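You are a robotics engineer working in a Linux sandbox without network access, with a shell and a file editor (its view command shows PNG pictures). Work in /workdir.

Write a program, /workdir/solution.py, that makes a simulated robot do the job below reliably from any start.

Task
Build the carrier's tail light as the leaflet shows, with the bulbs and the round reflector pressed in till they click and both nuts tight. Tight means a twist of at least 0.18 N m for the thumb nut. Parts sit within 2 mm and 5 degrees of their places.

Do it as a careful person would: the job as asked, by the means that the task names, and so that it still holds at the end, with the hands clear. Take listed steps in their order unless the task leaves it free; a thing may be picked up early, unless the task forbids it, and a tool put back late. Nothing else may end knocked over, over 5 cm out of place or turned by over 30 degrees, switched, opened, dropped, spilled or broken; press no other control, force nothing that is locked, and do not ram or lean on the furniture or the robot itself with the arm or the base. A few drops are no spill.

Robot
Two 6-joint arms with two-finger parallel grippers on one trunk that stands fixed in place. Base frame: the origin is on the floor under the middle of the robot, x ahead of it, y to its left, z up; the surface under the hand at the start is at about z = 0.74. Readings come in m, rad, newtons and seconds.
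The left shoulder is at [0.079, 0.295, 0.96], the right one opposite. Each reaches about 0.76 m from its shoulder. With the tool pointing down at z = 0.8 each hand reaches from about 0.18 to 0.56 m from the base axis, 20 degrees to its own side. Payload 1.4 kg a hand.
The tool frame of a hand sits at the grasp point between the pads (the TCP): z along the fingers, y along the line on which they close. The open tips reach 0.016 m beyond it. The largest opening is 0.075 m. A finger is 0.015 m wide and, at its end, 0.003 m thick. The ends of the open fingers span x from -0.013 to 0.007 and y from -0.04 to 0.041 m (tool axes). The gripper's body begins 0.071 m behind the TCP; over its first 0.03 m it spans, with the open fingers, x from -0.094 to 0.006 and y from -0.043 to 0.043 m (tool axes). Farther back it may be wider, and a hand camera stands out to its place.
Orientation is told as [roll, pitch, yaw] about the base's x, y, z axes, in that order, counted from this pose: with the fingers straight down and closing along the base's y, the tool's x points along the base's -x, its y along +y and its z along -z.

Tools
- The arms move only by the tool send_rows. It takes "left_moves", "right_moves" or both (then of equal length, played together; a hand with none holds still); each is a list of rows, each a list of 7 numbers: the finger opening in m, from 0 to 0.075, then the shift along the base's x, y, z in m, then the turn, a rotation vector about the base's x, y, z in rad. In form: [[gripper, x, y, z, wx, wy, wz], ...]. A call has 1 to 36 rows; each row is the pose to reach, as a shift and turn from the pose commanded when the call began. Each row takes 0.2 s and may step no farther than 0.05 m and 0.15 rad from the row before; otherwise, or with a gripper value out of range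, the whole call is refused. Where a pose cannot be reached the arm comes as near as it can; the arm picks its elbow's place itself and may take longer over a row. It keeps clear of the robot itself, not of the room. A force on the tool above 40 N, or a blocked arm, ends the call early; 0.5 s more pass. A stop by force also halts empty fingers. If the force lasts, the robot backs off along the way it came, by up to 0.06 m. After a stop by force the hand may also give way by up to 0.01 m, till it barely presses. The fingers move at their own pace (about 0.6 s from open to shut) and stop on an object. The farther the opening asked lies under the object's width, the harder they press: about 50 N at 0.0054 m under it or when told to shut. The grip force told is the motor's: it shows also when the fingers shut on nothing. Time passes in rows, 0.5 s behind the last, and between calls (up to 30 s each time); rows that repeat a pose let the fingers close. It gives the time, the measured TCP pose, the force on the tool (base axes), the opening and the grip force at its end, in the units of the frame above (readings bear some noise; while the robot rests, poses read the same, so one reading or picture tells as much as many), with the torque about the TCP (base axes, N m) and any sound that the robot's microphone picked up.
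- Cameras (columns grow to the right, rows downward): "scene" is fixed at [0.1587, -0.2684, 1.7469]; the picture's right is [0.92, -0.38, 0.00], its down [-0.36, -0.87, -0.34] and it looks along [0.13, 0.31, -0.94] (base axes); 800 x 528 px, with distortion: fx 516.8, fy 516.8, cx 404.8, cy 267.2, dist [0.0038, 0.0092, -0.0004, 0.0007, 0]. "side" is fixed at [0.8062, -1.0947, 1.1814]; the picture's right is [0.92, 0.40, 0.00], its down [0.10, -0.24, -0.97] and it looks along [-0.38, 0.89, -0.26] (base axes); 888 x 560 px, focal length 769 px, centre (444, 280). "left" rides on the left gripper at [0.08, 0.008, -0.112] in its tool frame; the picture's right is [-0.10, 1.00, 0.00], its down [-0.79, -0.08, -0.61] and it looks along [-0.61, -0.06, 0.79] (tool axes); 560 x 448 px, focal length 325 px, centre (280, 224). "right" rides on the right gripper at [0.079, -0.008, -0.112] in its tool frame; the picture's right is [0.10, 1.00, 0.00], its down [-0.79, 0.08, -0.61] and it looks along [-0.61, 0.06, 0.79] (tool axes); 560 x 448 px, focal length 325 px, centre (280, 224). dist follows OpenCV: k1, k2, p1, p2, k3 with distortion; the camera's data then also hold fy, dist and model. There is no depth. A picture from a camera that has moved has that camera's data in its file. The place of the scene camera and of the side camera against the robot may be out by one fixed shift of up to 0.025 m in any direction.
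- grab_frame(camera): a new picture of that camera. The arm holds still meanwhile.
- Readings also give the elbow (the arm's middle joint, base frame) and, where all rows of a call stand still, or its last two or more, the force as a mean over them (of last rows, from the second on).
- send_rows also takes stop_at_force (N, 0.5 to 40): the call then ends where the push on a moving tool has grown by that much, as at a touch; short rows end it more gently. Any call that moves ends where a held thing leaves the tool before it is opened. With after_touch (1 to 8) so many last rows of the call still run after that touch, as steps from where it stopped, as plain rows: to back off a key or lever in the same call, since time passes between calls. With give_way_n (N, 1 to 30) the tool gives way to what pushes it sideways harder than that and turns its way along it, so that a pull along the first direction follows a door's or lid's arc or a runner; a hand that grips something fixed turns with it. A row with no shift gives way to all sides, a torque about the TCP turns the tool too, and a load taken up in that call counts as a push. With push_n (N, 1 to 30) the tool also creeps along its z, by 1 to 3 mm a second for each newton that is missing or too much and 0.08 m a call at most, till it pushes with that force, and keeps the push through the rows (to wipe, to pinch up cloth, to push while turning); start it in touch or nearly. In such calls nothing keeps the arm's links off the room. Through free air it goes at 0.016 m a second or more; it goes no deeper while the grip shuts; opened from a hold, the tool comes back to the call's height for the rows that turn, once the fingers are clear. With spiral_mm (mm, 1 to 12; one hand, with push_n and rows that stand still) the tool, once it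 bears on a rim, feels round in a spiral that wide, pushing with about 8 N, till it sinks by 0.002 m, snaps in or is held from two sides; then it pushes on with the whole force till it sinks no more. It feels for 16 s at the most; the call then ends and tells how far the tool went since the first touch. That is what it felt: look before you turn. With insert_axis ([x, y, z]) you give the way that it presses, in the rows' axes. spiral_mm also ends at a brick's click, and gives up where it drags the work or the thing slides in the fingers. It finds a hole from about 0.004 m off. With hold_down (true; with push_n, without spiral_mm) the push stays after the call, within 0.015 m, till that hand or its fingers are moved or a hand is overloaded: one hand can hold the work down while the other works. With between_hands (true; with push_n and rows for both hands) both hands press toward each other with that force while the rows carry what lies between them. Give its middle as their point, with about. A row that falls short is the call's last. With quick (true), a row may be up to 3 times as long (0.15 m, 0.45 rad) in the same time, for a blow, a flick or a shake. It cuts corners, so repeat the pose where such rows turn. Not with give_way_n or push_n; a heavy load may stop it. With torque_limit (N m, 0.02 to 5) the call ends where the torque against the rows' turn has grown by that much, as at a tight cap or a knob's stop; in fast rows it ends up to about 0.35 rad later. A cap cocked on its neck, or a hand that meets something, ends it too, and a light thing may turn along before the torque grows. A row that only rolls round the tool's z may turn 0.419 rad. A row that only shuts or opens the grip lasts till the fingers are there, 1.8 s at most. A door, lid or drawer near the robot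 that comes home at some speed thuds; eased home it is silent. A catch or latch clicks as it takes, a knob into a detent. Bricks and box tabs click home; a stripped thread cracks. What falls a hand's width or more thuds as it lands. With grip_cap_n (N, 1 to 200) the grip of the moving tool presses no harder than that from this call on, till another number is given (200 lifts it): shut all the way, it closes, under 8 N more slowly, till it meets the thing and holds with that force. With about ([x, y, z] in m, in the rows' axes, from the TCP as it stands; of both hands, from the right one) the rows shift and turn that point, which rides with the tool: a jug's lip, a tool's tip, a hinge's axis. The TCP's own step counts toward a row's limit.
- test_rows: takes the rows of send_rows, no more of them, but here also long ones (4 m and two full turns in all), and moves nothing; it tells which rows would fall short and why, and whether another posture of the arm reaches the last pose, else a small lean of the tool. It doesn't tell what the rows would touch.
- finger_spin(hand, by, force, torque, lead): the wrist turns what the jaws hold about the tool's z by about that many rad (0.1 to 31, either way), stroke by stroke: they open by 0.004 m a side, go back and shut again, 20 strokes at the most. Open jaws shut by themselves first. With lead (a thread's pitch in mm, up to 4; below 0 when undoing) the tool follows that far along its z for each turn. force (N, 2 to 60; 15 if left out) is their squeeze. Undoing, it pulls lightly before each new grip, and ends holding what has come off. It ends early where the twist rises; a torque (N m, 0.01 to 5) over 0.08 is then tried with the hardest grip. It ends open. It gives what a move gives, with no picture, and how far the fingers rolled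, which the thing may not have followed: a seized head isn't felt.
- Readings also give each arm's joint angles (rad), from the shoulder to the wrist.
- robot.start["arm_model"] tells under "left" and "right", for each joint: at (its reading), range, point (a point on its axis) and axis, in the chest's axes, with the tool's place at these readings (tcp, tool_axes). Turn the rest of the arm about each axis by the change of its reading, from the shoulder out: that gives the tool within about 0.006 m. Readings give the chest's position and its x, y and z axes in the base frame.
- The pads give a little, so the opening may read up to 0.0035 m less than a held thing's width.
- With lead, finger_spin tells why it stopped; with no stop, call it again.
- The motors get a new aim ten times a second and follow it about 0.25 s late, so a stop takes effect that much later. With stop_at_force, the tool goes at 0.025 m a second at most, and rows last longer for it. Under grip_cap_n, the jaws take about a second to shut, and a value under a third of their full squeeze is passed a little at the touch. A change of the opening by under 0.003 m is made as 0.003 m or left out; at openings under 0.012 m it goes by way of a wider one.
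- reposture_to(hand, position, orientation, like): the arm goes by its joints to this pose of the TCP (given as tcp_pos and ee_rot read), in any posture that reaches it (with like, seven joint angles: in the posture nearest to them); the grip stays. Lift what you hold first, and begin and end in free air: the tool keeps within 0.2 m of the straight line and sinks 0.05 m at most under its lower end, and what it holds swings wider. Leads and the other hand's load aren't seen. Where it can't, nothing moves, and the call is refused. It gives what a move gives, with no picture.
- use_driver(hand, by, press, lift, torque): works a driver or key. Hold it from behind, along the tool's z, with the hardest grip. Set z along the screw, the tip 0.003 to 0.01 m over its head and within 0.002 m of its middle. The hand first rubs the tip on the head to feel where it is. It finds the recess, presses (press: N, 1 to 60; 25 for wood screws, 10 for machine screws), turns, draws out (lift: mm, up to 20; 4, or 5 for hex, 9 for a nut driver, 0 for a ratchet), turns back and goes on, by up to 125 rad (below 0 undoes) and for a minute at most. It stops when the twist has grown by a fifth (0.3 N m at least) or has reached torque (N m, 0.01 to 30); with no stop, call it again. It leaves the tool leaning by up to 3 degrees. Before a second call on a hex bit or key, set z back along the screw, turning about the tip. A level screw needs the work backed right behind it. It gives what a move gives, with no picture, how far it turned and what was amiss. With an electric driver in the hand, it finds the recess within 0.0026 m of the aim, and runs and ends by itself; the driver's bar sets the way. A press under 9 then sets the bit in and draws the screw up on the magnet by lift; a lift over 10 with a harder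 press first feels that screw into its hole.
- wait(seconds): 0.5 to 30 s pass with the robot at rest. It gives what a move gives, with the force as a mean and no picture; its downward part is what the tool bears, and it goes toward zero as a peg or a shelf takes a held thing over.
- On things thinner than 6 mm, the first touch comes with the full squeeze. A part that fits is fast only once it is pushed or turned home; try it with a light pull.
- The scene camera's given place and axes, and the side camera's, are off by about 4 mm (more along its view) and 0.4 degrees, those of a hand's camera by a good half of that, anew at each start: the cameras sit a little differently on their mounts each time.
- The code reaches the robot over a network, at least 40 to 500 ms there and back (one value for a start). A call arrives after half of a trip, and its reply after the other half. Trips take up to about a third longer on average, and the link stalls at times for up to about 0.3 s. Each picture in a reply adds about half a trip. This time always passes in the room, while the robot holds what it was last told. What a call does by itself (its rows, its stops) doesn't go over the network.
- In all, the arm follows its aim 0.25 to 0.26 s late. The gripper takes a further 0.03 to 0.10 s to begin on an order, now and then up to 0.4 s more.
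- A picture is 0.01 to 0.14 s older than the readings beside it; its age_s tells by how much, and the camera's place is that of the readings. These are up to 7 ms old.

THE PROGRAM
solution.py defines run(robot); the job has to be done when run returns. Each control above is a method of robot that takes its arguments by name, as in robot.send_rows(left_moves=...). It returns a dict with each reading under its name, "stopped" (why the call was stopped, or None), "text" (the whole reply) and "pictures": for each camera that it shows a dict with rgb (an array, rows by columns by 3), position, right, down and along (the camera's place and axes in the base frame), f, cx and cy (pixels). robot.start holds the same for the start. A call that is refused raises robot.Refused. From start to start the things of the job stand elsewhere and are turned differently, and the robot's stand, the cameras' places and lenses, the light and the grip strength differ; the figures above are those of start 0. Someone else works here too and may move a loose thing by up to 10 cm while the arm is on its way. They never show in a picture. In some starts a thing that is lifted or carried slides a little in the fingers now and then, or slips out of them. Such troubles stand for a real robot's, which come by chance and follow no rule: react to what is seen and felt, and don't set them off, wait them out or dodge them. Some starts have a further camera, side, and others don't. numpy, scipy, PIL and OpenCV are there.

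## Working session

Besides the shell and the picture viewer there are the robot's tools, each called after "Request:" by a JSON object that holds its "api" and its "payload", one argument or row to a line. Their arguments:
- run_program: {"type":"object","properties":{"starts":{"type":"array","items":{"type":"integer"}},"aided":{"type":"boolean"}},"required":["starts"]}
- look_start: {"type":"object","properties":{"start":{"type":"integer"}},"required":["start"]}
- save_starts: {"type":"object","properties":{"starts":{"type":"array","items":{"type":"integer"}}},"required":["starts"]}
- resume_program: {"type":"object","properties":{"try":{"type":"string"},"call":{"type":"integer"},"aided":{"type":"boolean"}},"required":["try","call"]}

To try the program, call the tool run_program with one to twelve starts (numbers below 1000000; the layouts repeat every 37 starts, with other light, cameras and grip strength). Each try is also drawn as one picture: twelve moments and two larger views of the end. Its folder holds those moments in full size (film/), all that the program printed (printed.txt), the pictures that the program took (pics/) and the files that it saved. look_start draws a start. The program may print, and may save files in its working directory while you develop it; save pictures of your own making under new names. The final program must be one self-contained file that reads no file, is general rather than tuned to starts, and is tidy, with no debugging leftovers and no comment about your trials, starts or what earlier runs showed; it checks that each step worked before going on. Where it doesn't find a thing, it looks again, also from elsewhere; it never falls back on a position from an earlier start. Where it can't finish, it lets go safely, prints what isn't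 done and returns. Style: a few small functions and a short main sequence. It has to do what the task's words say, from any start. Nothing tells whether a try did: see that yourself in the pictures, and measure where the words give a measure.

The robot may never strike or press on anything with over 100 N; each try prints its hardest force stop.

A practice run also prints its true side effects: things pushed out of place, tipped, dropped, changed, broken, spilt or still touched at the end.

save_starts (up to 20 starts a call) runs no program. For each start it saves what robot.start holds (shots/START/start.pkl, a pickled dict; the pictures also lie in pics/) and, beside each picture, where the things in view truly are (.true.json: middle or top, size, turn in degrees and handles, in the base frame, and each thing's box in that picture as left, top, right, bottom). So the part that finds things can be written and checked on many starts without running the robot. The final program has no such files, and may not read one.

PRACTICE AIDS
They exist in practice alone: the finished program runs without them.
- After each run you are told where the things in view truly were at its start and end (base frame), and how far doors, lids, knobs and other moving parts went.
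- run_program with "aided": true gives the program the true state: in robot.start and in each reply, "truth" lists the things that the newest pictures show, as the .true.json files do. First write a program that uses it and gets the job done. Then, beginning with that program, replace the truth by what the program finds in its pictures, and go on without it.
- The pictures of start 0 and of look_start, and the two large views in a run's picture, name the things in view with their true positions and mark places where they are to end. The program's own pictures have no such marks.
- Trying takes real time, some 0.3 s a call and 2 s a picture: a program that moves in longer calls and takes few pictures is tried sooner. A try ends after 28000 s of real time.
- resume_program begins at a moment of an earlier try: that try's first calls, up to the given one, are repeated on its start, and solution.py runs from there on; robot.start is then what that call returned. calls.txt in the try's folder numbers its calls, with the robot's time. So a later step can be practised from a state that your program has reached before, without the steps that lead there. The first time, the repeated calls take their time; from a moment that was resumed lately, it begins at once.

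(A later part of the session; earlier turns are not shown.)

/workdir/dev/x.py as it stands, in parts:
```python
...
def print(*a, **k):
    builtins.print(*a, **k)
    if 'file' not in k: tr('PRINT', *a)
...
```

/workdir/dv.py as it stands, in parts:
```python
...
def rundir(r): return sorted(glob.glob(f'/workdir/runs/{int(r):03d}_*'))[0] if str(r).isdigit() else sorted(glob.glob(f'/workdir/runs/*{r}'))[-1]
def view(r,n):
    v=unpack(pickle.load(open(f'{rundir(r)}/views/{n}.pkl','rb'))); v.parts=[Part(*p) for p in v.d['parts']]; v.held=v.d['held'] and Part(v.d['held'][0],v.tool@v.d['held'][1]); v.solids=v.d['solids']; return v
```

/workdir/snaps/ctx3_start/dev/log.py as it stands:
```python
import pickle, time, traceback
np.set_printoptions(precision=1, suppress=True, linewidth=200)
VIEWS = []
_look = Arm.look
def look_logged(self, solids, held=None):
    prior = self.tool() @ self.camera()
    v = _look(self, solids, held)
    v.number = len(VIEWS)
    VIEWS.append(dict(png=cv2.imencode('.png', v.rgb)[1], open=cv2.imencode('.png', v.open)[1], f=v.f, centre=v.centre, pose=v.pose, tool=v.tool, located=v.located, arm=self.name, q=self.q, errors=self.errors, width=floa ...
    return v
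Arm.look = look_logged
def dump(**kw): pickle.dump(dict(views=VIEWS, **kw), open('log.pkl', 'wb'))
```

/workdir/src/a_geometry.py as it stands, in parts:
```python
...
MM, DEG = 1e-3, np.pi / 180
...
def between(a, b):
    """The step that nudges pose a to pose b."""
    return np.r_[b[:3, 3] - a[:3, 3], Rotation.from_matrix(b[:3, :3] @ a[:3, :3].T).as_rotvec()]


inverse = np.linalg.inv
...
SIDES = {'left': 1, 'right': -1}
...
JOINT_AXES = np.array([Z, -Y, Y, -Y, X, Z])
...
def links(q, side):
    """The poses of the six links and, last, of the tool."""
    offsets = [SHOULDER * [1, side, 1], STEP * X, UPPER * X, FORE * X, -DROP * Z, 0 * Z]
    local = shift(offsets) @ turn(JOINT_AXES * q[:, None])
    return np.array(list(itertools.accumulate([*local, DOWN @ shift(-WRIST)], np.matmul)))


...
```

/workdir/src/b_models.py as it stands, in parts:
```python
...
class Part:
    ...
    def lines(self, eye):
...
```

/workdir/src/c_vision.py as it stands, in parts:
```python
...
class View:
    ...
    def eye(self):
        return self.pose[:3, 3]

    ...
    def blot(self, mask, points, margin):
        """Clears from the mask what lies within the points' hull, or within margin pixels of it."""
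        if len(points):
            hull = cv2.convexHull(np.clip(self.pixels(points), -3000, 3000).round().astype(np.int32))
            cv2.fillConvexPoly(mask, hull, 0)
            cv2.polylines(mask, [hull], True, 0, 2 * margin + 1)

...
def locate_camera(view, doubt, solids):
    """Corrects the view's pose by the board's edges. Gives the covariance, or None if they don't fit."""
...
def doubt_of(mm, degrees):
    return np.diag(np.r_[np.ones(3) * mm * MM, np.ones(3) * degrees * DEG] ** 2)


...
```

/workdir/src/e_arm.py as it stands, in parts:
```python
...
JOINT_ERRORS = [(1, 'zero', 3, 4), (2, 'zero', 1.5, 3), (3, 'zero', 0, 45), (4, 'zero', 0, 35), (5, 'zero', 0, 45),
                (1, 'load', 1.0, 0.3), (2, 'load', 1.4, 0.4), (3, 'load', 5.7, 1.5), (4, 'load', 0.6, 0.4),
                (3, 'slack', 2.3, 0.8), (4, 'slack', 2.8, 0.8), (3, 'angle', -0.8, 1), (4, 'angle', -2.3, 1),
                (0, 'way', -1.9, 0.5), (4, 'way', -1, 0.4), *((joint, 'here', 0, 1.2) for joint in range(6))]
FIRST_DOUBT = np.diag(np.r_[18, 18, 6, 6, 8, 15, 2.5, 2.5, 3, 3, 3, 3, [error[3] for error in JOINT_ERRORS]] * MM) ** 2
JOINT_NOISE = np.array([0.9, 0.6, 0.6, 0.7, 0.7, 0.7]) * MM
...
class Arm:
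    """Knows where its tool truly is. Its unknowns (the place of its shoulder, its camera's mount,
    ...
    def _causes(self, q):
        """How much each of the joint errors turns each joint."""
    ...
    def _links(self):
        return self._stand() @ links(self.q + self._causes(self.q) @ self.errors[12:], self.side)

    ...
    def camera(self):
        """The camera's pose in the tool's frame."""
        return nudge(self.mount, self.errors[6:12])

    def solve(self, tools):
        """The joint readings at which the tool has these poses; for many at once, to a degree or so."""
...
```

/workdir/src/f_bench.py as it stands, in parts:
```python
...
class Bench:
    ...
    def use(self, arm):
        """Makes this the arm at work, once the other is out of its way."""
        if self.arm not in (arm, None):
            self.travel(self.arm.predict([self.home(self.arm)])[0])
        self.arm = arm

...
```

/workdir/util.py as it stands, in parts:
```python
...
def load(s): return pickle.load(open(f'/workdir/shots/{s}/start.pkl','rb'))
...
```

```bash
cd /workdir && cat dev/log.py dev/x.py build.py dv.py show.py sm.sh tt.sh; cat tmp/k3.py tmp/l1.py tmp/r1.py
```

```text
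import os, pickle, re, time, traceback, sys
np.set_printoptions(precision=1, suppress=True, linewidth=200)
os.makedirs('views', exist_ok=True); os.makedirs('ck', exist_ok=True)
TRACE = open('trace.txt', 'w', buffering=1)
CALLS = [0]; TRUTH = [None]; ORIGIN = [None]; LAGS = open('lags.txt', 'w', buffering=1)
def tr(*a): print(*a, file=TRACE)
def mm(v): return '[' + ' '.join('%.1f' % (1e3 * x) for x in v) + ']'
def ps(p): return '%s%s ax(%.1f %.1f)' % (p.kind, mm(p.pose[:3, 3]), *np.arcsin(p.axis[:2]) / DEG)
class Counted:
    def __init__(s, robot): s.r, s.start, s.Refused, s.bench = robot, robot.start, robot.Refused, None
    def __getattr__(s, name):
        def call(**kw):
            reply = getattr(s.r, name)(**kw); CALLS[0] += 1
            if reply.get('truth'): TRUTH[0] = reply['truth']
            if name != 'grab_frame' and 'clock' in reply:
                h = kw.get('hand') or ('left' if 'left_moves' in kw else 'right' if 'right_moves' in kw else s.bench.arm.name if s.bench and s.bench.arm else 'right')
                rows = kw.get(h + '_moves', [])
                opts = {k: (v if isinstance(v, (str, bool)) else np.round(v, 2).tolist()) for k, v in kw.items() if not k.endswith('_moves')}
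                extra = [l for l in reply['text'].split('\n') if not re.match(r'(clock|left_|right_|chest|truth|\w+ joints allow)', l)]
                tr(' #%d %.0fs %s %s n%d %s %s tcp%s F%s T%.2f w%.1f/%.0f' % (CALLS[0], reply['clock'], name[:6], h[0], len(rows), mm(rows[-1][1:4]) if rows else '', opts or '', mm(reply[h + '_tcp_pos']), np.array(reply[h + '_contact_force']), reply[h + '_ft_torque'][2], 1e3 * reply[h + '_grip_width'], reply[h + '_gripper_force']), re.sub(r'the force on the tool changed by as much as was asked; the commanded pose now lies[^|]*', 'TOUCH ', ' | '.join(extra))[:400])
            return reply
        return call
_look = Arm.look
def look_logged(self, solids, held=None):
    prior = self.tool() @ self.camera()
    v = _look(self, solids, held)
    v.number = CALLS[0]
    pickle.dump(dict(png=cv2.imencode('.jpg', v.rgb, [1, 97])[1], open=cv2.imencode('.png', v.open)[1], f=v.f, centre=v.centre, pose=v.pose, tool=v.tool, located=v.located, arm=self.name, q=self.q, errors=self.errors, width=float(self.read('grip_width')), held=held and (held.kind, held.pose), prior=prior, clock=self.reply['clock'], truth=TRUTH[0], solids=solids,
        parts=[(p.kind, p.pose, p.colour, p.seated) for p in self.robot.bench.parts]), open('views/%d.pkl' % v.number, 'wb'))
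    tr(' #%d look %s' % (v.number, self.name[0]), 'ok' if v.located else 'UNLOCATED', 'tool', mm(v.tool[:3, 3]), 'corr', mm((v.tool - prior @ inverse(self.camera()))[:3, 3]), 'n', len(getattr(v, 'found', ())), '%.2f' % (np.sum(getattr(v, 'found', 0)) / max(1, len(getattr(v, 'found', ())))))
    return v
Arm.look = look_logged
class Keep(pickle.Pickler):
    def persistent_id(s, o): return 'robot' if isinstance(o, Counted) else None
def checkpoint(bench, label='', **extra):
    Keep(open('ck/%d.pkl' % CALLS[0], 'wb')).dump((CALLS[0], plain(bench), dict(extra, origin=ORIGIN[0]))); tr('CHECKPOINT', CALLS[0], label, 'cpu %.0f' % time.process_time())
def plain(b):
    P = lambda p: p and (p.kind, p.pose, p.colour, p.seated, p.mishaps)
    arms = [{k: v for k, v in vars(a).items() if k != 'robot'} for a in b.arms]
    for a in arms: a['reply'] = {k: v for k, v in a['reply'].items() if k != 'pictures'}
    return dict(arms=arms, arm=b.arm and b.arms.index(b.arm), held=P(b.held), parts=[P(p) for p in b.parts], room=b.room, grasp=b.grasp and (b.grasp.width, b.grasp.tool))
def open_bench(robot, resume=None):
    robot = Counted(robot)
    if not resume:
        ORIGIN[0] = next((np.array(t['centre']) * [1, 1, 0] - [.097, 0, 0] for t in robot.start.get('truth', []) if t['name'] == 'lens bezel'), np.zeros(3))
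        robot.bench = Bench(robot); return robot.bench
    CALLS[0], d, extra = pickle.load(open(resume, 'rb'))
    b = robot.bench = Bench.__new__(Bench); b.robot = robot; b.arms = []
    for a in d['arms']:
        arm = Arm.__new__(Arm); vars(arm).update(a, robot=robot); b.arms.append(arm); arm.aim = a.get('aim', a['q'] + a.get('lag', 0))
    b.arm = None if d['arm'] is None else b.arms[d['arm']]
    b.held = d['held'] and Part(*d['held']); b.parts = [Part(*p) for p in d['parts']]; b.room = d['room']; b.grasp = d.get('grasp') and Plan(0, b.arm, None, *d['grasp'], None); b.snags = []; b.extra = extra; ORIGIN[0] = extra.get('origin', np.array([.373, .02, 0]))
    return b
def true_near(b, point, kind=''):
    o = ORIGIN[0]
    T = [dict(t, at=np.array(t['centre']) - o) for t in TRUTH[0] or []]
    return ['%s%s t%d z%s' % (t['name'].split()[-1], mm(t['at']), t['tilt'], t['foot_top_z']) for t in T if norm(t['at'] - point) < .035 and t['name'].endswith(kind)]
_send = Arm.send
def send_logged(self, path, **o):
    q0, a0 = self.q, self.aim; r = _send(self, path, **o)
    print(CALLS[0], self.side, len(path), sys._getframe(1).f_code.co_name, sys._getframe(2).f_code.co_name, *np.r_[q0, a0, self.aim, self.q].round(5), file=LAGS); return r
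Arm.send = send_logged
import builtins
def print(*a, **k):
    builtins.print(*a, **k)
    if 'file' not in k: tr('PRINT', *a)
def after(b, part):
    v = b.look(); q = fit_part(part, [v], doubt_of(1, 2), b.solids(part)); tr('   after', ps(q), 'belief %.2f' % belief(q, [v], b.solids(part))[0], true_near(b, part.middle, part.kind))
def off_truth(w):
    d = min([norm(np.array(t['centre']) - ORIGIN[0] - w.middle) for t in TRUTH[0] or [] if t['name'].endswith(w.kind)] or [0])
    return 'OFF %.1f' % (1e3 * d) if d > 2.7 * MM else ''
_in_hand = in_hand
def in_hand(b, *a):
    old = b.held.middle; v = _in_hand(b, *a); w = b.held.at(v.tool @ b.held.pose)
    tr('   in hand', ps(b.held), 'moved', mm(b.held.middle - old), 'belief %.2f' % likeness(w, [v], solids=b.solids())[0][0], off_truth(w), 'mid', mm(w.middle), 'tilt %.0f' % (angle(w.axis, Z) / DEG), true_near(b, w.middle, w.kind))
    if CHEAT and off_truth(w):
        c = min([np.array(t['centre']) - ORIGIN[0] for t in TRUTH[0] if t['name'].endswith(w.kind)], key=lambda c: norm(c - w.middle))
        if norm(c - w.middle) < .015: b.held.pose = inverse(v.tool) @ shift(c - w.middle) @ w.pose
    return v
CHEAT = True
_approach = Arm.approach
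def approach_logged(self, p, t):
    r = _approach(self, p, t); tr('   approached', mm(t[0]), 'miss', *map(mm, carry(self.tool(), p) - t)); return r
Arm.approach = approach_logged
_touch_down = touch_down
def touch_down(b, t):
    before = b.holding().marks - t; r = _touch_down(b, t); tr('   touched down from', *map(mm, before), 'miss', *map(mm, b.holding().marks - t), 'BLOCKED' if r > 3 * MM else ''); return r
_plan = plan
def plan(b, p, s):
    w = _plan(b, p, s); tr('PLAN', ps(p), p.colour, '->', ps(w.goal), w.arm.name, 'cost %.1f lean %.0f width %.0f' % (w.cost, np.arctan2(w.hold[0, 2], -w.hold[2, 2]) / DEG, 1e3 * w.width), 'tool z', w.tool[:3, 2].round(2).tolist()); return w
_identify = identify; LAST = [None]
def identify(*a, **k):
    LAST[0] = _identify(*a, **k); return LAST[0]
_examine = Bench.examine
def examine_logged(b, part):
    old = part.middle; r = _examine(b, part); s, p = LAST[0]
    tr('   examined' if r else '   EXAMINE FAILED', p.kind, p.colour, mm(p.middle), 'tilt %.0f' % (angle(p.axis, Z) / DEG), 'belief %.2f' % s, 'moved %.1f' % (1e3 * norm(p.middle - old)), true_near(b, old, part.kind)); return r
Bench.examine = examine_logged
_likeness = likeness
def likeness(*a, **k):
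    r = _likeness(*a, **k)
    if sys._getframe(1).f_code.co_name == 'take': tr('   hover belief %s %.2f' % (a[0].kind, r[0][0]), mm(a[0].middle))
    return r
_find_missing = Bench.find_missing
def find_missing_logged(b, near=None):
    old = list(b.parts); tr('FIND', near is not None and mm(near)); _find_missing(b, near)
    tr('FOUND', *['%s%s' % (p.kind, mm(p.middle)) for p in b.parts if p not in old][:3], 'missing', [s for s in KIT if b.missing(*s)])
Bench.find_missing = find_missing_logged
_next_part = next_part
def next_part(b, seats):
    checkpoint(b, seats[0].kind + str(len(seats)))
    if time.time() - T0 > LIMIT: raise TimeUp
    return _next_part(b, seats)
class TimeUp(Exception): pass
T0, LIMIT = time.time(), 3300
_insert = insert
def insert(b, seat):
    n = CALLS[0]; _insert(b, seat); tr('   inserted', seat.kind, 'calls', CALLS[0] - n)
_slide = Arm.slide
def slide_logged(self, step, *a):
    _slide(self, step, *a); f = sys._getframe(1)
    if f.f_code.co_name == 'insert': l = f.f_locals; tr('   step', mm(step[2:]), 'to mouth', *map(mm, l['bench'].holding().marks - l['places'] - l['mouth']))
Arm.slide = slide_logged
_tighten = tighten
def tighten(*a):
    r = _tighten(*a); tr('   TWIST %.2f' % r); return r
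_init = Bench.__init__
def init_logged(b, robot):
    _init(b, robot); robot.bench = b
Bench.__init__ = init_logged
_run = run
def run(robot):
    robot = Counted(robot)
    ORIGIN[0] = next((np.array(t['centre']) * [1, 1, 0] - [.097, 0, 0] for t in robot.start.get('truth', []) if t['name'] == 'lens bezel'), np.zeros(3))
    try: _run(robot)
    except TimeUp: print('time up')
    import resource; tr('END calls', CALLS[0], 'cpu %.0f real %.0f' % (time.process_time(), time.time() - T0), 'MB', resource.getrusage(0).ru_maxrss // 1024)
def resume(robot, path, kinds=None):
    b = open_bench(robot, path); steps = leaflet_steps()
    for seats in steps:
        seats[:] = [s for s in seats if not any(p.seated and p.kind == s.kind and norm(p.middle - s.middle) < .01 for p in b.parts)]
        if seats and (not kinds or seats[0].kind in kinds): fill(b, seats)
        if seats: break
    withdraw(b); tr('END', [s.kind for seats in steps for s in seats])
"""build.py [extra.py ...]: joins src/*.py (and extras, for practice runs) into solution.py"""
import sys,glob,re
files=sorted(glob.glob('/workdir/src/[a-z]_*.py'))+sys.argv[1:]
out=[re.sub(r'^from [a-z]_\w+ import \*\n+','',open(f).read(),flags=re.M).rstrip('\n') for f in files]
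open('/workdir/solution.py','w').write('\n\n\n'.join(out)+'\n')
"""offline helpers for logs written by dev/log.py"""
import sys,glob,pickle,time; sys.path[:0]=['/workdir/src']
from util import save,truth,load
from util import grid as sheet
import importlib,os
for f in sorted(glob.glob('/workdir/src/[a-z]_*.py')): globals().update(vars(importlib.import_module(os.path.basename(f)[:-3])))
__name__='dv'
np.set_printoptions(precision=1,suppress=True,linewidth=200)
def unpack(d):
    v=View(dict(rgb=cv2.imdecode(d['png'],1),f=d['f'],cx=d['centre'][0]+.5,cy=d['centre'][1]+.5),d['pose']); v.open=cv2.imdecode(d['open'],0); v.d=d; v.tool=d['tool']; v.located=d['located']; return v
def log(run): return pickle.load(open(f'/workdir/runs/{run}/log.pkl','rb'))
def dots(im,uv,c=(0,255,0),r=1.):
    for u in uv:
        if abs(u).max()<1e4: cv2.circle(im,tuple((u*8).round().astype(int)),int(8*r),c,-1,cv2.LINE_AA,3)
    return im
def close(v,c,half,parts=(),n=240,label='',fix=False):
    m=v.pixels(c); sc=n/(2*half*v.f/norm(v.eye-c)); A=np.array([[sc,0,n/2-sc*m[0]],[0,sc,n/2-sc*m[1]]]); im=cv2.warpAffine(v.rgb,A,(n,n),flags=cv2.INTER_CUBIC)
    if fix: dots(im,v.pixels(fixture_lines(v,FIXTURE_SOLIDS)[0])@A[:,:2].T+A[:,2],(255,0,255),1.2)
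    for p,col in zip(parts,[(0,255,0),(0,200,255),(255,255,0)]*9): dots(im,v.pixels(p.lines(v.eye)[0])@A[:,:2].T+A[:,2],col,1.2)
    cv2.putText(im,str(label),(2,14),0,.45,(0,255,255)); return im
RUNS={0:'006_start0',**{s:f'007_start{s}' for s in (1,6,13,19,20,26,27,29,33,34,36)}}
def survey_views(s):
    D=log(RUNS[s])['views']; bad={19:(5,6,7),6:(15,)}.get(s,())
    return [unpack(d) for k,d in enumerate(D) if d['located'] and k not in (0,9)+bad]
def true_parts(s):
    T=truth(s%37); o=np.array([t['centre'] for t in T if t['name']=='lens bezel'][0])*[1,1,0]-[.097,0,0]
    return [dict(t,kind=t['name'].split()[-1],at=np.array(t['centre'])-o) for t in T]
def mosaic(V,z=.757,res=.001):
    xs=np.arange(.33,-.27,-res); ys=np.arange(.45,-.45,-res)
    P=np.stack(np.meshgrid(xs,ys,[z],indexing='ij'),-1)[:,:,0]
    best=np.full(P.shape[:2],-9.); M=np.zeros(P.shape,np.uint8)
    for v in V:
        uv=v.pixels(P).astype(np.float32); ok=v.sample(v.open,uv)>0
        sc=np.where(ok,unit(v.eye-P)[...,2],-9); im=cv2.remap(v.rgb,uv,None,cv2.INTER_LINEAR)
        M[sc>best]=im[sc>best]; best=np.maximum(best,sc)
    return M
def close_cases(starts=(37,38,50,56,66,71,73)):
    for s in starts:
        L=log(f'008_start{s}'); T=true_parts(s); P=[Part(*p) for p in L['parts']]
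        for kind,colour,mid,nums in L['pairs']:
            V=[unpack(L['views'][k]) for k in nums]
            if len(V)<2: continue
            t=min([t for t in T if t['kind']==kind] or [None],key=lambda t:t and norm(t['at']-mid))
            colour=colour or {'cup':'chrome','bulb':'white'}[kind]
            yield s,kind,colour,mid,V,np.array([*FIXTURE_SOLIDS,*[p.solid() for p in P if norm(p.middle-mid)>.001]]),t
def rundir(r): return sorted(glob.glob(f'/workdir/runs/{int(r):03d}_*'))[0] if str(r).isdigit() else sorted(glob.glob(f'/workdir/runs/*{r}'))[-1]
def view(r,n):
    v=unpack(pickle.load(open(f'{rundir(r)}/views/{n}.pkl','rb'))); v.parts=[Part(*p) for p in v.d['parts']]; v.held=v.d['held'] and Part(v.d['held'][0],v.tool@v.d['held'][1]); v.solids=v.d['solids']; return v
"""show.py RUN [-r] [-hHALF_MM] [-nPX] [-cCOLS] N... : zoom round the TCP (or whole with -h0), models overlaid unless -r"""
from dv import *
a=sys.argv[2:]; o={x[1]:x[2:] for x in a if x[0]=='-'}; half=float(o.get('h',50))*MM; n=int(o.get('n',330)); ims=[]
for k in [x for x in a if x[0]!='-']:
    v=view(sys.argv[1],k); P=[] if 'r' in o else [p for p in [v.held] if p]+v.parts
    c=np.array(eval(o['p']))*MM if 'p' in o else carry(v.tool,float(o.get('z',20))*MM*Z)[0]
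    if half: ims.append(close(v,c,half,P,n,k,'r' not in o))
    else:
        im=v.rgb.copy()
        for p in P: dots(im,v.pixels(p.lines(v.eye)[0]))
        if 'r' not in o: dots(im,v.pixels(fixture_lines(v,v.solids)[0]),(255,0,255))
        cv2.putText(im,k,(2,14),0,.45,(0,255,255)); ims.append(im)
save('/workdir/tmp/show.png',sheet(ims,min(len(ims),int(o.get('c',4 if half else 2)))))
#!/bin/bash
# sm.sh NNN: the notable events of each try of a batch
for d in /workdir/runs/$1_*; do echo "== $(basename $d) $(grep '^END' $d/trace.txt)"; grep -n 'PRINT\|FAILED\|BLOCKED\|OFF \|^FIND \[\|missing \[(\|heard: [^s]\|stopped\|out of reach' $d/trace.txt | grep -v 'nut tightened' | cut -c1-${2:-170} | head -${3:-14}; done
#!/bin/bash
# tt.sh RUN [width]: trace without the plain calls
grep -v '^ #[0-9]* [0-9]*s \(send_r\|wait\).*/[-0-9]* $' /workdir/runs/$1/trace.txt | grep -v ' look . ok' | cut -c1-${2:-200}
from dv import *
from scipy.optimize import least_squares
S=[s for s in pickle.load(open('tmp/k1.pkl','rb')) if not (s[4]>.04 and s[1][1,3]*s[0]<.13)]
lab=np.array([s[3] for s in S]); short=np.array([s[4] for s in S]); W=np.array([s[2] for s in S])
M=np.diag([1,-1,1,1.])
T=np.array([s[1] if s[0]>0 else M@s[1]@M for s in S])
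Q=joints(T,1); L=np.array([links(q,1) for q in Q])
def seg(p,a,b):
    t=np.clip(dot(p-a,b-a)/dot(b-a,b-a),0,1); return norm(p-a-t[...,None]*(b-a))
def gaps(p):
    H=p[5:].reshape(-1,4); H=np.vstack([H,H*[1,-1,1,1]]); C=carry(T,H[:,:3])
    u=np.maximum(C-p[:3],0)
    slab=norm(u)+np.minimum((C-p[:3]).max(-1),0)
    col=seg(C,np.array([.06,.3,.8]),np.array([.06,.3,.96]))-p[3]
    up=seg(C,L[:,1,None,:3,3],L[:,2,None,:3,3])-p[4]
    return np.stack([slab,col,up],-1)-H[:,3,None]
def gap(p): return gaps(p).min((1,2))
def res(p):
    g=gap(p); m=(2*lab-1)*g/.0015
    return np.r_[np.sqrt(2*np.log1p(np.log1p(np.exp(np.clip(m,-30,30))))),(p-p0)/.05]
best=None
rng=np.random.default_rng(0)
for trial in range(8):
    p0=np.array([.14,.41,.83,.04,.035, 0,.035,.01,.03, -.02,.04,-.03,.04, -.08,.04,-.07,.04, -.044,.01,-.17,.055, .08,.01,-.12,.04, 0,.04,-.08,.03])
    p0=p0+rng.normal(0,.008,len(p0))*(trial>0)
    r=least_squares(res,p0,x_scale=.01,max_nfev=60)
    g=gap(r.x); print(round(r.cost,1),((g>0)&(lab==1)).sum(),((g<0)&(lab==0)).sum(),(r.x*1e3).round().astype(int))
    if best is None or r.cost<best.cost: best=r
g=gap(best.x); G=gaps(best.x)
import collections
print(collections.Counter(np.unravel_index(G[k].argmin(),G[k].shape) for k in np.flatnonzero((lab==1)&(short<.02))))
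for k in np.argsort(-(2*lab-1)*g)[:10]:
    print(lab[k],'gap %.0f short %.0f'%(g[k]*1e3,short[k]*1e3),T[k,:3,3]*1e3,'x',T[k,:3,0],'z',T[k,:3,2],W[k],np.unravel_index(G[k].argmin(),G[k].shape))
for w in (0,.03,.06,.075): print(w,((g>0)&(lab==1)&(W==w)).sum(),((g<0)&(lab==0)&(W==w)).sum())
from dv import *
import re
run,a,b=sys.argv[1],int(sys.argv[2]),int(sys.argv[3]); arm=sys.argv[4]
for l in open(rundir(run)+'/trace.txt'):
    m=re.match(r' #(\d+) look (\w) (.*)',l)
    if m and a<=int(m[1])<=b and m[2]==arm:
        D=pickle.load(open(f'{rundir(run)}/views/{m[1]}.pkl','rb')); e=D['errors']*1e3
        print(m[1],re.sub(r'tool \[.*?\] ','',m[3]),'q',np.round(D['q'],1),'base',e[:6].round().astype(int),'mnt',e[6:12].round().astype(int),'zero',e[12:17].round().astype(int))
from dv import *
class Fake:
    def __init__(s,n): s.start=load(n%37)
def fake_bench(s):
    L=log(RUNS[s]); b=Bench(Fake(s)); P=[Part(*p) for p in pickle.load(open(f'tmp/parts{s}.pkl','rb'))]; base=L['base']
    for a in b.arms:
        a.base=base; e=[v['errors'] for v in L['views'] if v['arm']==a.name][-1]; a.errors[:len(e)]=e
    b.room+=[P[1].solid(),[*base[:2, 3], 0.175, 0.42, np.arctan2(*base[1::-1, 0]), 0, 0.875, 0]]; T=true_parts(s)
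    b.parts=[p for p in P if p.kind in('bezel','nut','reflector') or p.kind!='leaflet' and min(norm(t['at']-p.middle) for t in T if t['kind']==p.kind)<.005]
    return b
def lean(h): return np.arctan2(h[0,2],-h[2,2])/DEG
if sys.argv[0].endswith('r1.py'):
  for s in map(int,sys.argv[1:]):
    b=fake_bench(s); o=''; t=time.time()
    for p in b.parts:
        if p.kind=='bezel': p.colour=''
    for seats in leaflet_steps():
      o+=' |'+seats[0].kind[:3]
      for _ in range(25):
        if not [p for p in b.parts if not p.seated and seats_for(p,seats)]: break
        p=next_part(b,seats); pl=plan(b,p,seats_for(p,seats))
        o+=' %d:%s%s(%.1f)'%(angle(p.axis,Z)/DEG,pl.arm.name[0],'E' if pl.width!=holds(p.kind).widths[0] else round(lean(pl.hold)),pl.cost)+('' if pl.goal.seated else '>%d'%round(angle(pl.goal.axis,Z)/DEG))
        if not np.isfinite(pl.cost): o+='!!%s'%(p.middle*1e3).round(); b.parts.remove(p); continue
        p.pose=pl.goal.pose
        if pl.goal.seated:
            p.seated=True; seats.remove(pl.goal)
            if p.kind=='nut': a,T=stroke_of(b,p,pl.goal); o+='[%s%d]'%(a.name[0],len(T))
        elif p.axis[2]>.95: p.pose=resting(p.kind,p.middle*[1,1,0]+BOARD*Z,0,0).pose
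    print(s,'%.0fs'%(time.time()-t),o,flush=True)
```

```bash
cd /workdir && ls runs; df -h . | tail -1; du -sh runs; free -m; nproc; cat tmp/k1.py
```

```text
003_start0
004_start0
004_start33
004_start36
005_start0
006_start0
007_start1
007_start13
007_start19
007_start20
007_start26
007_start27
007_start29
007_start33
007_start34
007_start36
007_start6
008_start37
008_start38
008_start50
008_start56
008_start66
008_start70
008_start71
008_start73
009_start0
010_start0
011_start0
012_start0
013_start0
014_start0
015_start0
016_start0
017_start0
018_start0
019_start0
020_start0
021_start0
022_start0
023_start0
024_start0
025_start0
026_start2
026_start3
026_start4
026_start5
028_start7
029_start10
029_start11
029_start12
029_start14
029_start7
029_start8
029_start9
030_start7
030_start8
/dev/vda        252G  4.0G   78G   5% /
2.3G	runs
               total        used        free      shared  buff/cache   available
Mem:            3984         289        3765          13         107        3695
Swap:              0           0           0
2
from dv import *
import re
from scipy.optimize import minimize
D=[d for s in (7,8) for d in pickle.load(open(f'runs/030_start{s}/probe.pkl','rb'))]
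S=[]
for side,T,w,t in D:
    if t.startswith('every') or re.search(r'short: row 1 \(',t): S.append((side,T,w,0,0))
    elif re.search(r"short: row 2 \(row 2: the arm would meet",t): S.append((side,T,w,1,float(re.search(r'short by ([0-9.]+)',t)[1])))
print(len(D),len(S),sum(s[3] for s in S))
pickle.dump(S,open('tmp/k1.pkl','wb'))
lab=np.array([s[3] for s in S]); short=np.array([s[4] for s in S])
B=[(carry(T,hand_balls(w)[:,:3])*[1,side,1],hand_balls(w)[:,3]) for side,T,w,_,_ in S]
P=np.array([b[0] for b in B]); R=B[0][1]
def gap(p): 
    sol=np.array([[0,0,p[0],p[1],0,p[3],p[2],0],post(.06,.3,p[4],p[5])])
    return (distance(P,sol).min(-1)-R).min(1)
def err(p):
    g=gap(p); return np.mean(np.log1p(np.exp(np.clip((2*lab-1)*g/.003,-30,30))))
p0=[.175,.42,.875,0,.04,.95]
g=gap(p0); print('now: blocked but clear by my model',((g>0)&(lab==1)).sum(),'free but not',((g<0)&(lab==0)).sum())
r=minimize(err,p0,method='Nelder-Mead',options=dict(maxfev=400,initial_simplex=np.vstack([p0,p0+np.eye(6)*.025])))
g=gap(r.x); print(r.x*1e3,r.fun,((g>0)&(lab==1)).sum(),((g<0)&(lab==0)).sum())
for k in np.argsort(-(2*lab-1)*g)[:25]:
    side,T,w,l,s=S[k]; print(l,'gap %.0f short %.0f'%(g[k]*1e3,s*1e3),T[:3,3]*[1,side,1]*1e3,'x',T[:3,0]*[1,side,1],'z',T[:3,2]*[1,side,1],w)
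```

```bash
cd /workdir && cat > tmp/m1.py <<'EOF'
# refit each logged view with a loose prior -> tmp/m1_RUN.pkl
from dv import *
import re
for run in sys.argv[1:]:
    out=[]; lag={}
    for l in open(rundir(run)+'/lags.txt'):
        w=l.split(); lag[int(w[0])]=(int(w[1]),np.array(w[5:],float).reshape(4,6))
    way={1:np.zeros(6),-1:np.zeros(6)}; ways={}
    for n in range(max(lag)+3):
        if n in lag:
            s,a=lag[n]; way[s]=np.clip(way[s]+(a[3]-a[0])/.003,-1,1)
        ways[n]=dict(way)
    for n in sorted(int(os.path.basename(f)[:-4]) for f in glob.glob(rundir(run)+'/views/*.pkl')):
        v=view(run,n); d=v.d
        if v.held: v.blot(v.open,v.held.lines(v.eye)[0],5)
        p0=v.pose
        sp=locate_camera(v,doubt_of(4,1.0),v.solids) if v.located else locate_camera(v,doubt_of(8,1.5),v.solids)
        if sp is None: continue
        out.append(dict(n=n,arm=d['arm'],q=d['q'],pose=v.pose,spread=sp,prior=d['prior'],errors=d['errors'],way=ways[min(n,max(ways))][SIDES[d['arm']]],found=v.found.sum(),share=v.found.mean(),located=d['located'],old=p0,held=bool(v.held)))
    ck=sorted(glob.glob(rundir(run)+'/ck/*.pkl'))[0]; arms=pickle.load(open(ck,'rb'))[1]['arms']
    pickle.dump((out,{a['name']:(a['base'],a['mount']) for a in arms}),open(f'tmp/m1_{run}.pkl','wb')); print(run,len(out),flush=True)
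EOF
(time ./py tmp/m1.py 029_start14 029_start7 029_start8 029_start9) > tmp/o1.txt 2>&1 &
(time ./py tmp/m1.py 029_start10 029_start11 029_start12 026_start2 026_start3) > tmp/o2.txt 2>&1; wait; cat tmp/o1.txt tmp/o2.txt; cat py; ./py -c "import scipy,numpy;print(scipy.__version__,numpy.__version__)"
```

```text
029_start14 260
029_start7 157
029_start8 178
029_start9 134

real	6m29.680s
user	4m52.114s
sys	0m7.351s
029_start10 182
029_start11 216
029_start12 162
026_start2 149
026_start3 274

real	8m57.728s
user	7m5.781s
sys	0m11.566s
#!/bin/bash
PYTHONPATH=/workdir:$PYTHONPATH OMP_NUM_THREADS=1 OPENBLAS_NUM_THREADS=1 exec python3 "$@"
1.16.1 2.3.5
```

```bash
cd /workdir && cat > tmp/m0.py <<'EOF'
from dv import *
np.set_printoptions(precision=3)
for run in ('029_start14',):
  for f in sorted(glob.glob(rundir(run)+'/ck/*.pkl'),key=lambda f:int(os.path.basename(f)[:-4]))[::3]:
    for a in pickle.load(open(f,'rb'))[1]['arms']:
        j=np.array(a['reply'][a['name']+'_joint angles']); q=a['q']
        print(os.path.basename(f),a['name'][0],'q',q,'read',j, 'elbow',(np.array(a['reply'][a['name']+'_elbow'])-links(q,a['side'])[2,:3,3])*1e3)
EOF
./py tmp/m0.py | head -50
```

```text
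49.pkl l q [ 0.67   1.445  1.415 -0.035 -0.001 -0.173] read [-0.668  0.127  0.     1.655  1.367  1.571 -0.173] elbow [ 0.184 -0.168  0.1  ]
49.pkl r q [ 0.059  1.14   1.217  0.015  0.272 -1.377] read [0.058 0.429 0.    1.457 1.316 1.299 1.377] elbow [0.188 0.483 0.17 ]
143.pkl l q [-0.819  0.68   0.928  0.413  0.083 -1.867] read [ 0.819  0.89   0.     1.169  0.918  1.653 -1.868] elbow [0.122 0.622 0.075]
143.pkl r q [-0.678  1.446  1.417 -0.037  0.006  0.181] read [-0.677  0.124  0.     1.658  1.367  1.566 -0.18 ] elbow [-0.256  0.175 -0.047]
201.pkl l q [-0.934  0.495  0.577  0.353  0.381 -0.949] read [ 0.934  1.075  0.     0.819  0.977  1.95  -0.949] elbow [ 0.034 -0.237  0.487]
201.pkl r q [-0.678  1.446  1.417 -0.037  0.006  0.181] read [-0.677  0.124  0.     1.658  1.367  1.566 -0.18 ] elbow [-0.256  0.175 -0.047]
258.pkl l q [-0.897  0.728  1.036  0.885  0.093 -0.642] read [ 0.897  0.843  0.     1.278  0.445  1.665 -0.642] elbow [-0.35  -0.359  0.434]
258.pkl r q [-0.678  1.446  1.417 -0.037  0.006  0.181] read [-0.677  0.124  0.     1.658  1.367  1.566 -0.18 ] elbow [-0.256  0.175 -0.047]
286.pkl l q [-0.207  0.644  0.766  0.484 -0.047  0.034] read [0.208 0.925 0.    1.007 0.845 1.524 0.035] elbow [-0.215 -0.432  0.392]
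286.pkl r q [-0.678  1.446  1.417 -0.037  0.006  0.181] read [-0.677  0.124  0.     1.658  1.367  1.566 -0.18 ] elbow [-0.256  0.175 -0.047]
374.pkl l q [ 0.672  1.45   1.396 -0.036  0.008 -0.175] read [-0.674  0.12   0.     1.634  1.368  1.578 -0.176] elbow [ 0.744 -0.298 -0.189]
374.pkl r q [ 0.42   0.567  0.814  0.009 -0.364  0.09 ] read [ 0.421  1.004  0.     1.052  1.323  1.936 -0.091] elbow [ 0.457 -0.03   0.175]
455.pkl l q [ 0.672  1.45   1.396 -0.036  0.008 -0.175] read [-0.674  0.12   0.     1.634  1.368  1.578 -0.176] elbow [ 0.744 -0.298 -0.189]
455.pkl r q [ 1.101  0.847  1.591  1.728 -0.031 -0.008] read [ 1.101  0.723  0.     1.831 -0.396  1.6    0.007] elbow [-0.053 -0.463  0.12 ]
584.pkl l q [ 0.678  1.437  1.412 -0.031  0.003 -0.18 ] read [-0.679  0.134  0.     1.651  1.363  1.573 -0.182] elbow [-0.04   0.403  0.369]
584.pkl r q [-0.753  0.552  1.306 -0.088  0.56  -0.493] read [-0.754  1.018  0.     1.546  1.419  1.012  0.494] elbow [0.554 0.523 0.618]
682.pkl l q [ 0.678  1.437  1.412 -0.031  0.003 -0.18 ] read [-0.679  0.134  0.     1.651  1.363  1.573 -0.182] elbow [-0.04   0.403  0.369]
682.pkl r q [-0.707  0.604  1.305 -0.049  0.494 -0.527] read [-0.707  0.967  0.     1.545  1.381  1.075  0.527] elbow [-0.33   0.085  0.035]
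790.pkl l q [ 0.678  1.437  1.412 -0.031  0.003 -0.18 ] read [-0.679  0.134  0.     1.651  1.363  1.573 -0.182] elbow [-0.04   0.403  0.369]
790.pkl r q [-0.204  1.309  2.09   0.761  0.035  1.607] read [-0.202  0.262  0.     2.33   0.571  1.536 -1.606] elbow [-0.558 -0.089 -0.087]
905.pkl l q [ 0.65   1.457  1.366 -0.07   0.018 -0.156] read [-0.649  0.115  0.     1.606  1.401  1.59  -0.155] elbow [ 0.162 -0.127 -0.298]
905.pkl r q [ 0.46   0.682  0.853  0.172  0.115 -1.874] read [0.459 0.888 0.    1.093 1.159 1.456 1.873] elbow [0.361 0.31  0.42 ]
1090.pkl l q [ 0.691  1.446  1.427 -0.027 -0.003 -0.202] read [-0.691  0.124  0.     1.667  1.358  1.567 -0.202] elbow [-0.654 -0.647  0.042]
1090.pkl r q [-0.105  0.829  1.185  0.201  0.621 -1.868] read [-0.106  0.742  0.     1.424  1.131  0.949  1.868] elbow [-0.075 -0.392  0.18 ]
1186.pkl l q [ 0.691  1.446  1.427 -0.027 -0.003 -0.202] read [-0.691  0.124  0.     1.667  1.358  1.567 -0.202] elbow [-0.654 -0.647  0.042]
1186.pkl r q [0.438 0.695 0.899 0.2   0.04  0.947] read [ 0.438  0.874  0.     1.14   1.131  1.532 -0.948] elbow [ 0.383 -0.222 -0.014]
1243.pkl l q [-0.781  0.465  0.523  0.04   0.376 -0.26 ] read [ 0.782  1.107  0.     0.761  1.293  1.948 -0.262] elbow [ 0.208  0.022 -0.352]
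1243.pkl r q [-0.67   1.44   1.409 -0.03  -0.007  0.166] read [-0.67   0.131  0.     1.648  1.363  1.578 -0.166] elbow [ 0.274 -0.197  0.351]
1300.pkl l q [ 0.665  1.448  1.417 -0.036  0.006 -0.163] read [-0.665  0.122  0.     1.658  1.367  1.578 -0.162] elbow [-0.072 -0.278 -0.115]
1300.pkl r q [ 0.145  0.391  0.58   0.255  0.441 -1.749] read [0.145 1.18  0.    0.822 1.075 1.129 1.749] elbow [-0.314 -0.042  0.405]
1410.pkl l q [ 0.665  1.448  1.417 -0.036  0.006 -0.163] read [-0.665  0.122  0.     1.658  1.367  1.578 -0.162] elbow [-0.072 -0.278 -0.115]
1410.pkl r q [ 0.682  1.134  1.806  0.578 -0.133  0.858] read [ 0.681  0.436  0.     2.046  0.754  1.703 -0.859] elbow [-0.28  -0.032  0.014]
1555.pkl l q [ 0.665  1.448  1.417 -0.036  0.006 -0.163] read [-0.665  0.122  0.     1.658  1.367  1.578 -0.162] elbow [-0.072 -0.278 -0.115]
1555.pkl r q [0.458 0.745 1.062 0.338 0.015 1.085] read [ 0.459  0.826  0.     1.3    0.995  1.555 -1.086] elbow [-0.13   0.265 -0.016]
1642.pkl l q [ 0.665  1.448  1.417 -0.036  0.006 -0.163] read [-0.665  0.122  0.     1.658  1.367  1.578 -0.162] elbow [-0.072 -0.278 -0.115]
1642.pkl r q [ 0.112  0.722  0.972  0.24   0.003 -0.114] read [0.113 0.848 0.    1.213 1.091 1.569 0.115] elbow [ 0.181  0.533 -0.399]
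1808.pkl l q [-0.816  0.739  1.098  0.497 -0.032 -0.029] read [ 0.817  0.833  0.     1.339  0.834  1.539 -0.03 ] elbow [-0.244 -0.136  0.29 ]
1808.pkl r q [-0.674  1.441  1.425 -0.017 -0.005  0.177] read [-0.674  0.129  0.     1.663  1.349  1.578 -0.176] elbow [-0.553 -0.096  0.323]
```

```bash
cd /workdir && cat > tmp/m2.py <<'EOF'
from dv import *
from scipy.optimize import least_squares
import sys
def data(run,name):
    out,A=pickle.load(open(f'tmp/m1_{run}.pkl','rb'))
    D=[d for d in out if d['arm']==name and d['found']>60 and d['share']>.55]
    a=Arm.__new__(Arm); a.side=SIDES[name]; a.base,a.mount=A[name]
    return a,D
P0=np.r_[0,0,0,0,-20,0,np.zeros(6),[e[2] for e in JOINT_ERRORS]]*MM; S0=np.sqrt(np.diag(FIRST_DOUBT)).copy(); S0[-6:]=1e-6; S0[:2]=.03; S0[14:17]=.08
def lin(a,d,e):
    a.errors=e; a.q=d['q']; a.way=d['way']
    poses=a._links(); tool=poses[6]; cam=tool@a.camera(); eye=cam[:3,3]
    spins=lambda axes,about: np.c_[np.cross(axes,eye-about),axes].T
    bj=spins(np.einsum('kij,kj->ki',poses[:6,:3,:3],JOINT_AXES),poses[:6,:3,3])
    eff=np.c_[np.eye(6)[:,:3],spins(np.eye(3),poses[0,:3,3]),np.kron(np.eye(2),tool[:3,:3]),bj@a._causes(a.q)]
    noise=(bj*(JOINT_NOISE**2+.0012**2))@bj.T+doubt_of(.3,.05)+d['spread']
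    return between(cam,d['pose']),eff,noise,tool,bj
def fit(a,D,use):
    e=P0.copy()
    for it in range(5):
        H=np.diag(1/S0**2); g=H@(P0-e)
        for d in D:
            if not use(d): continue
            r,J,N,_,_=lin(a,d,e); W=inverse(N); W=W/(1+(it>1)*(r@W@r)/20)
            H=H+J.T@W@J; g=g+J.T@W@r
        e=e+np.linalg.solve(H,g)
    return e
if __name__=='dv' and sys.argv[0].endswith('m2.py'):
  for run in sys.argv[1:]:
    for name in SIDES:
        a,D=data(run,name); e=fit(a,D,lambda d:d['q'][2]>1.0)
        print(run,name,len(D),'base',(e[:6]*1e3).round(),'mnt',(e[6:12]*1e3).round(),'zero',(e[12:17]*1e3).round())
        R=[]
        for d in D:
            r,J,N,tool,bj=lin(a,d,e); h=d['q'][0]; rad=np.array([np.cos(h),np.sin(h),0]); tan=np.cross(Z,rad)
            t=r[:3]+np.cross(r[3:],tool[:3,3]-d['pose'][:3,3])
            R.append([d['q'][2],t@rad,t@tan,t[2],r[3:]@rad,r[3:]@tan,r[5]])
        R=np.array(R)
        for lo,hi in ((0,.45),(.45,.6),(.6,.75),(.75,.9),(.9,1.1),(1.1,1.5),(1.5,3)):
            k=(R[:,0]>=lo)&(R[:,0]<hi)
            if k.any(): print('   bend %.2f n%3d'%(R[k,0].mean(),k.sum()),'med',np.median(R[k,1:],0)*1e3,'sd',1.5*np.median(abs(R[k,1:]-np.median(R[k,1:],0)),0)*1e3)
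EOF
./py tmp/m2.py 029_start14 029_start7 029_start8 029_start11 026_start3
```

```text
(no output)
```

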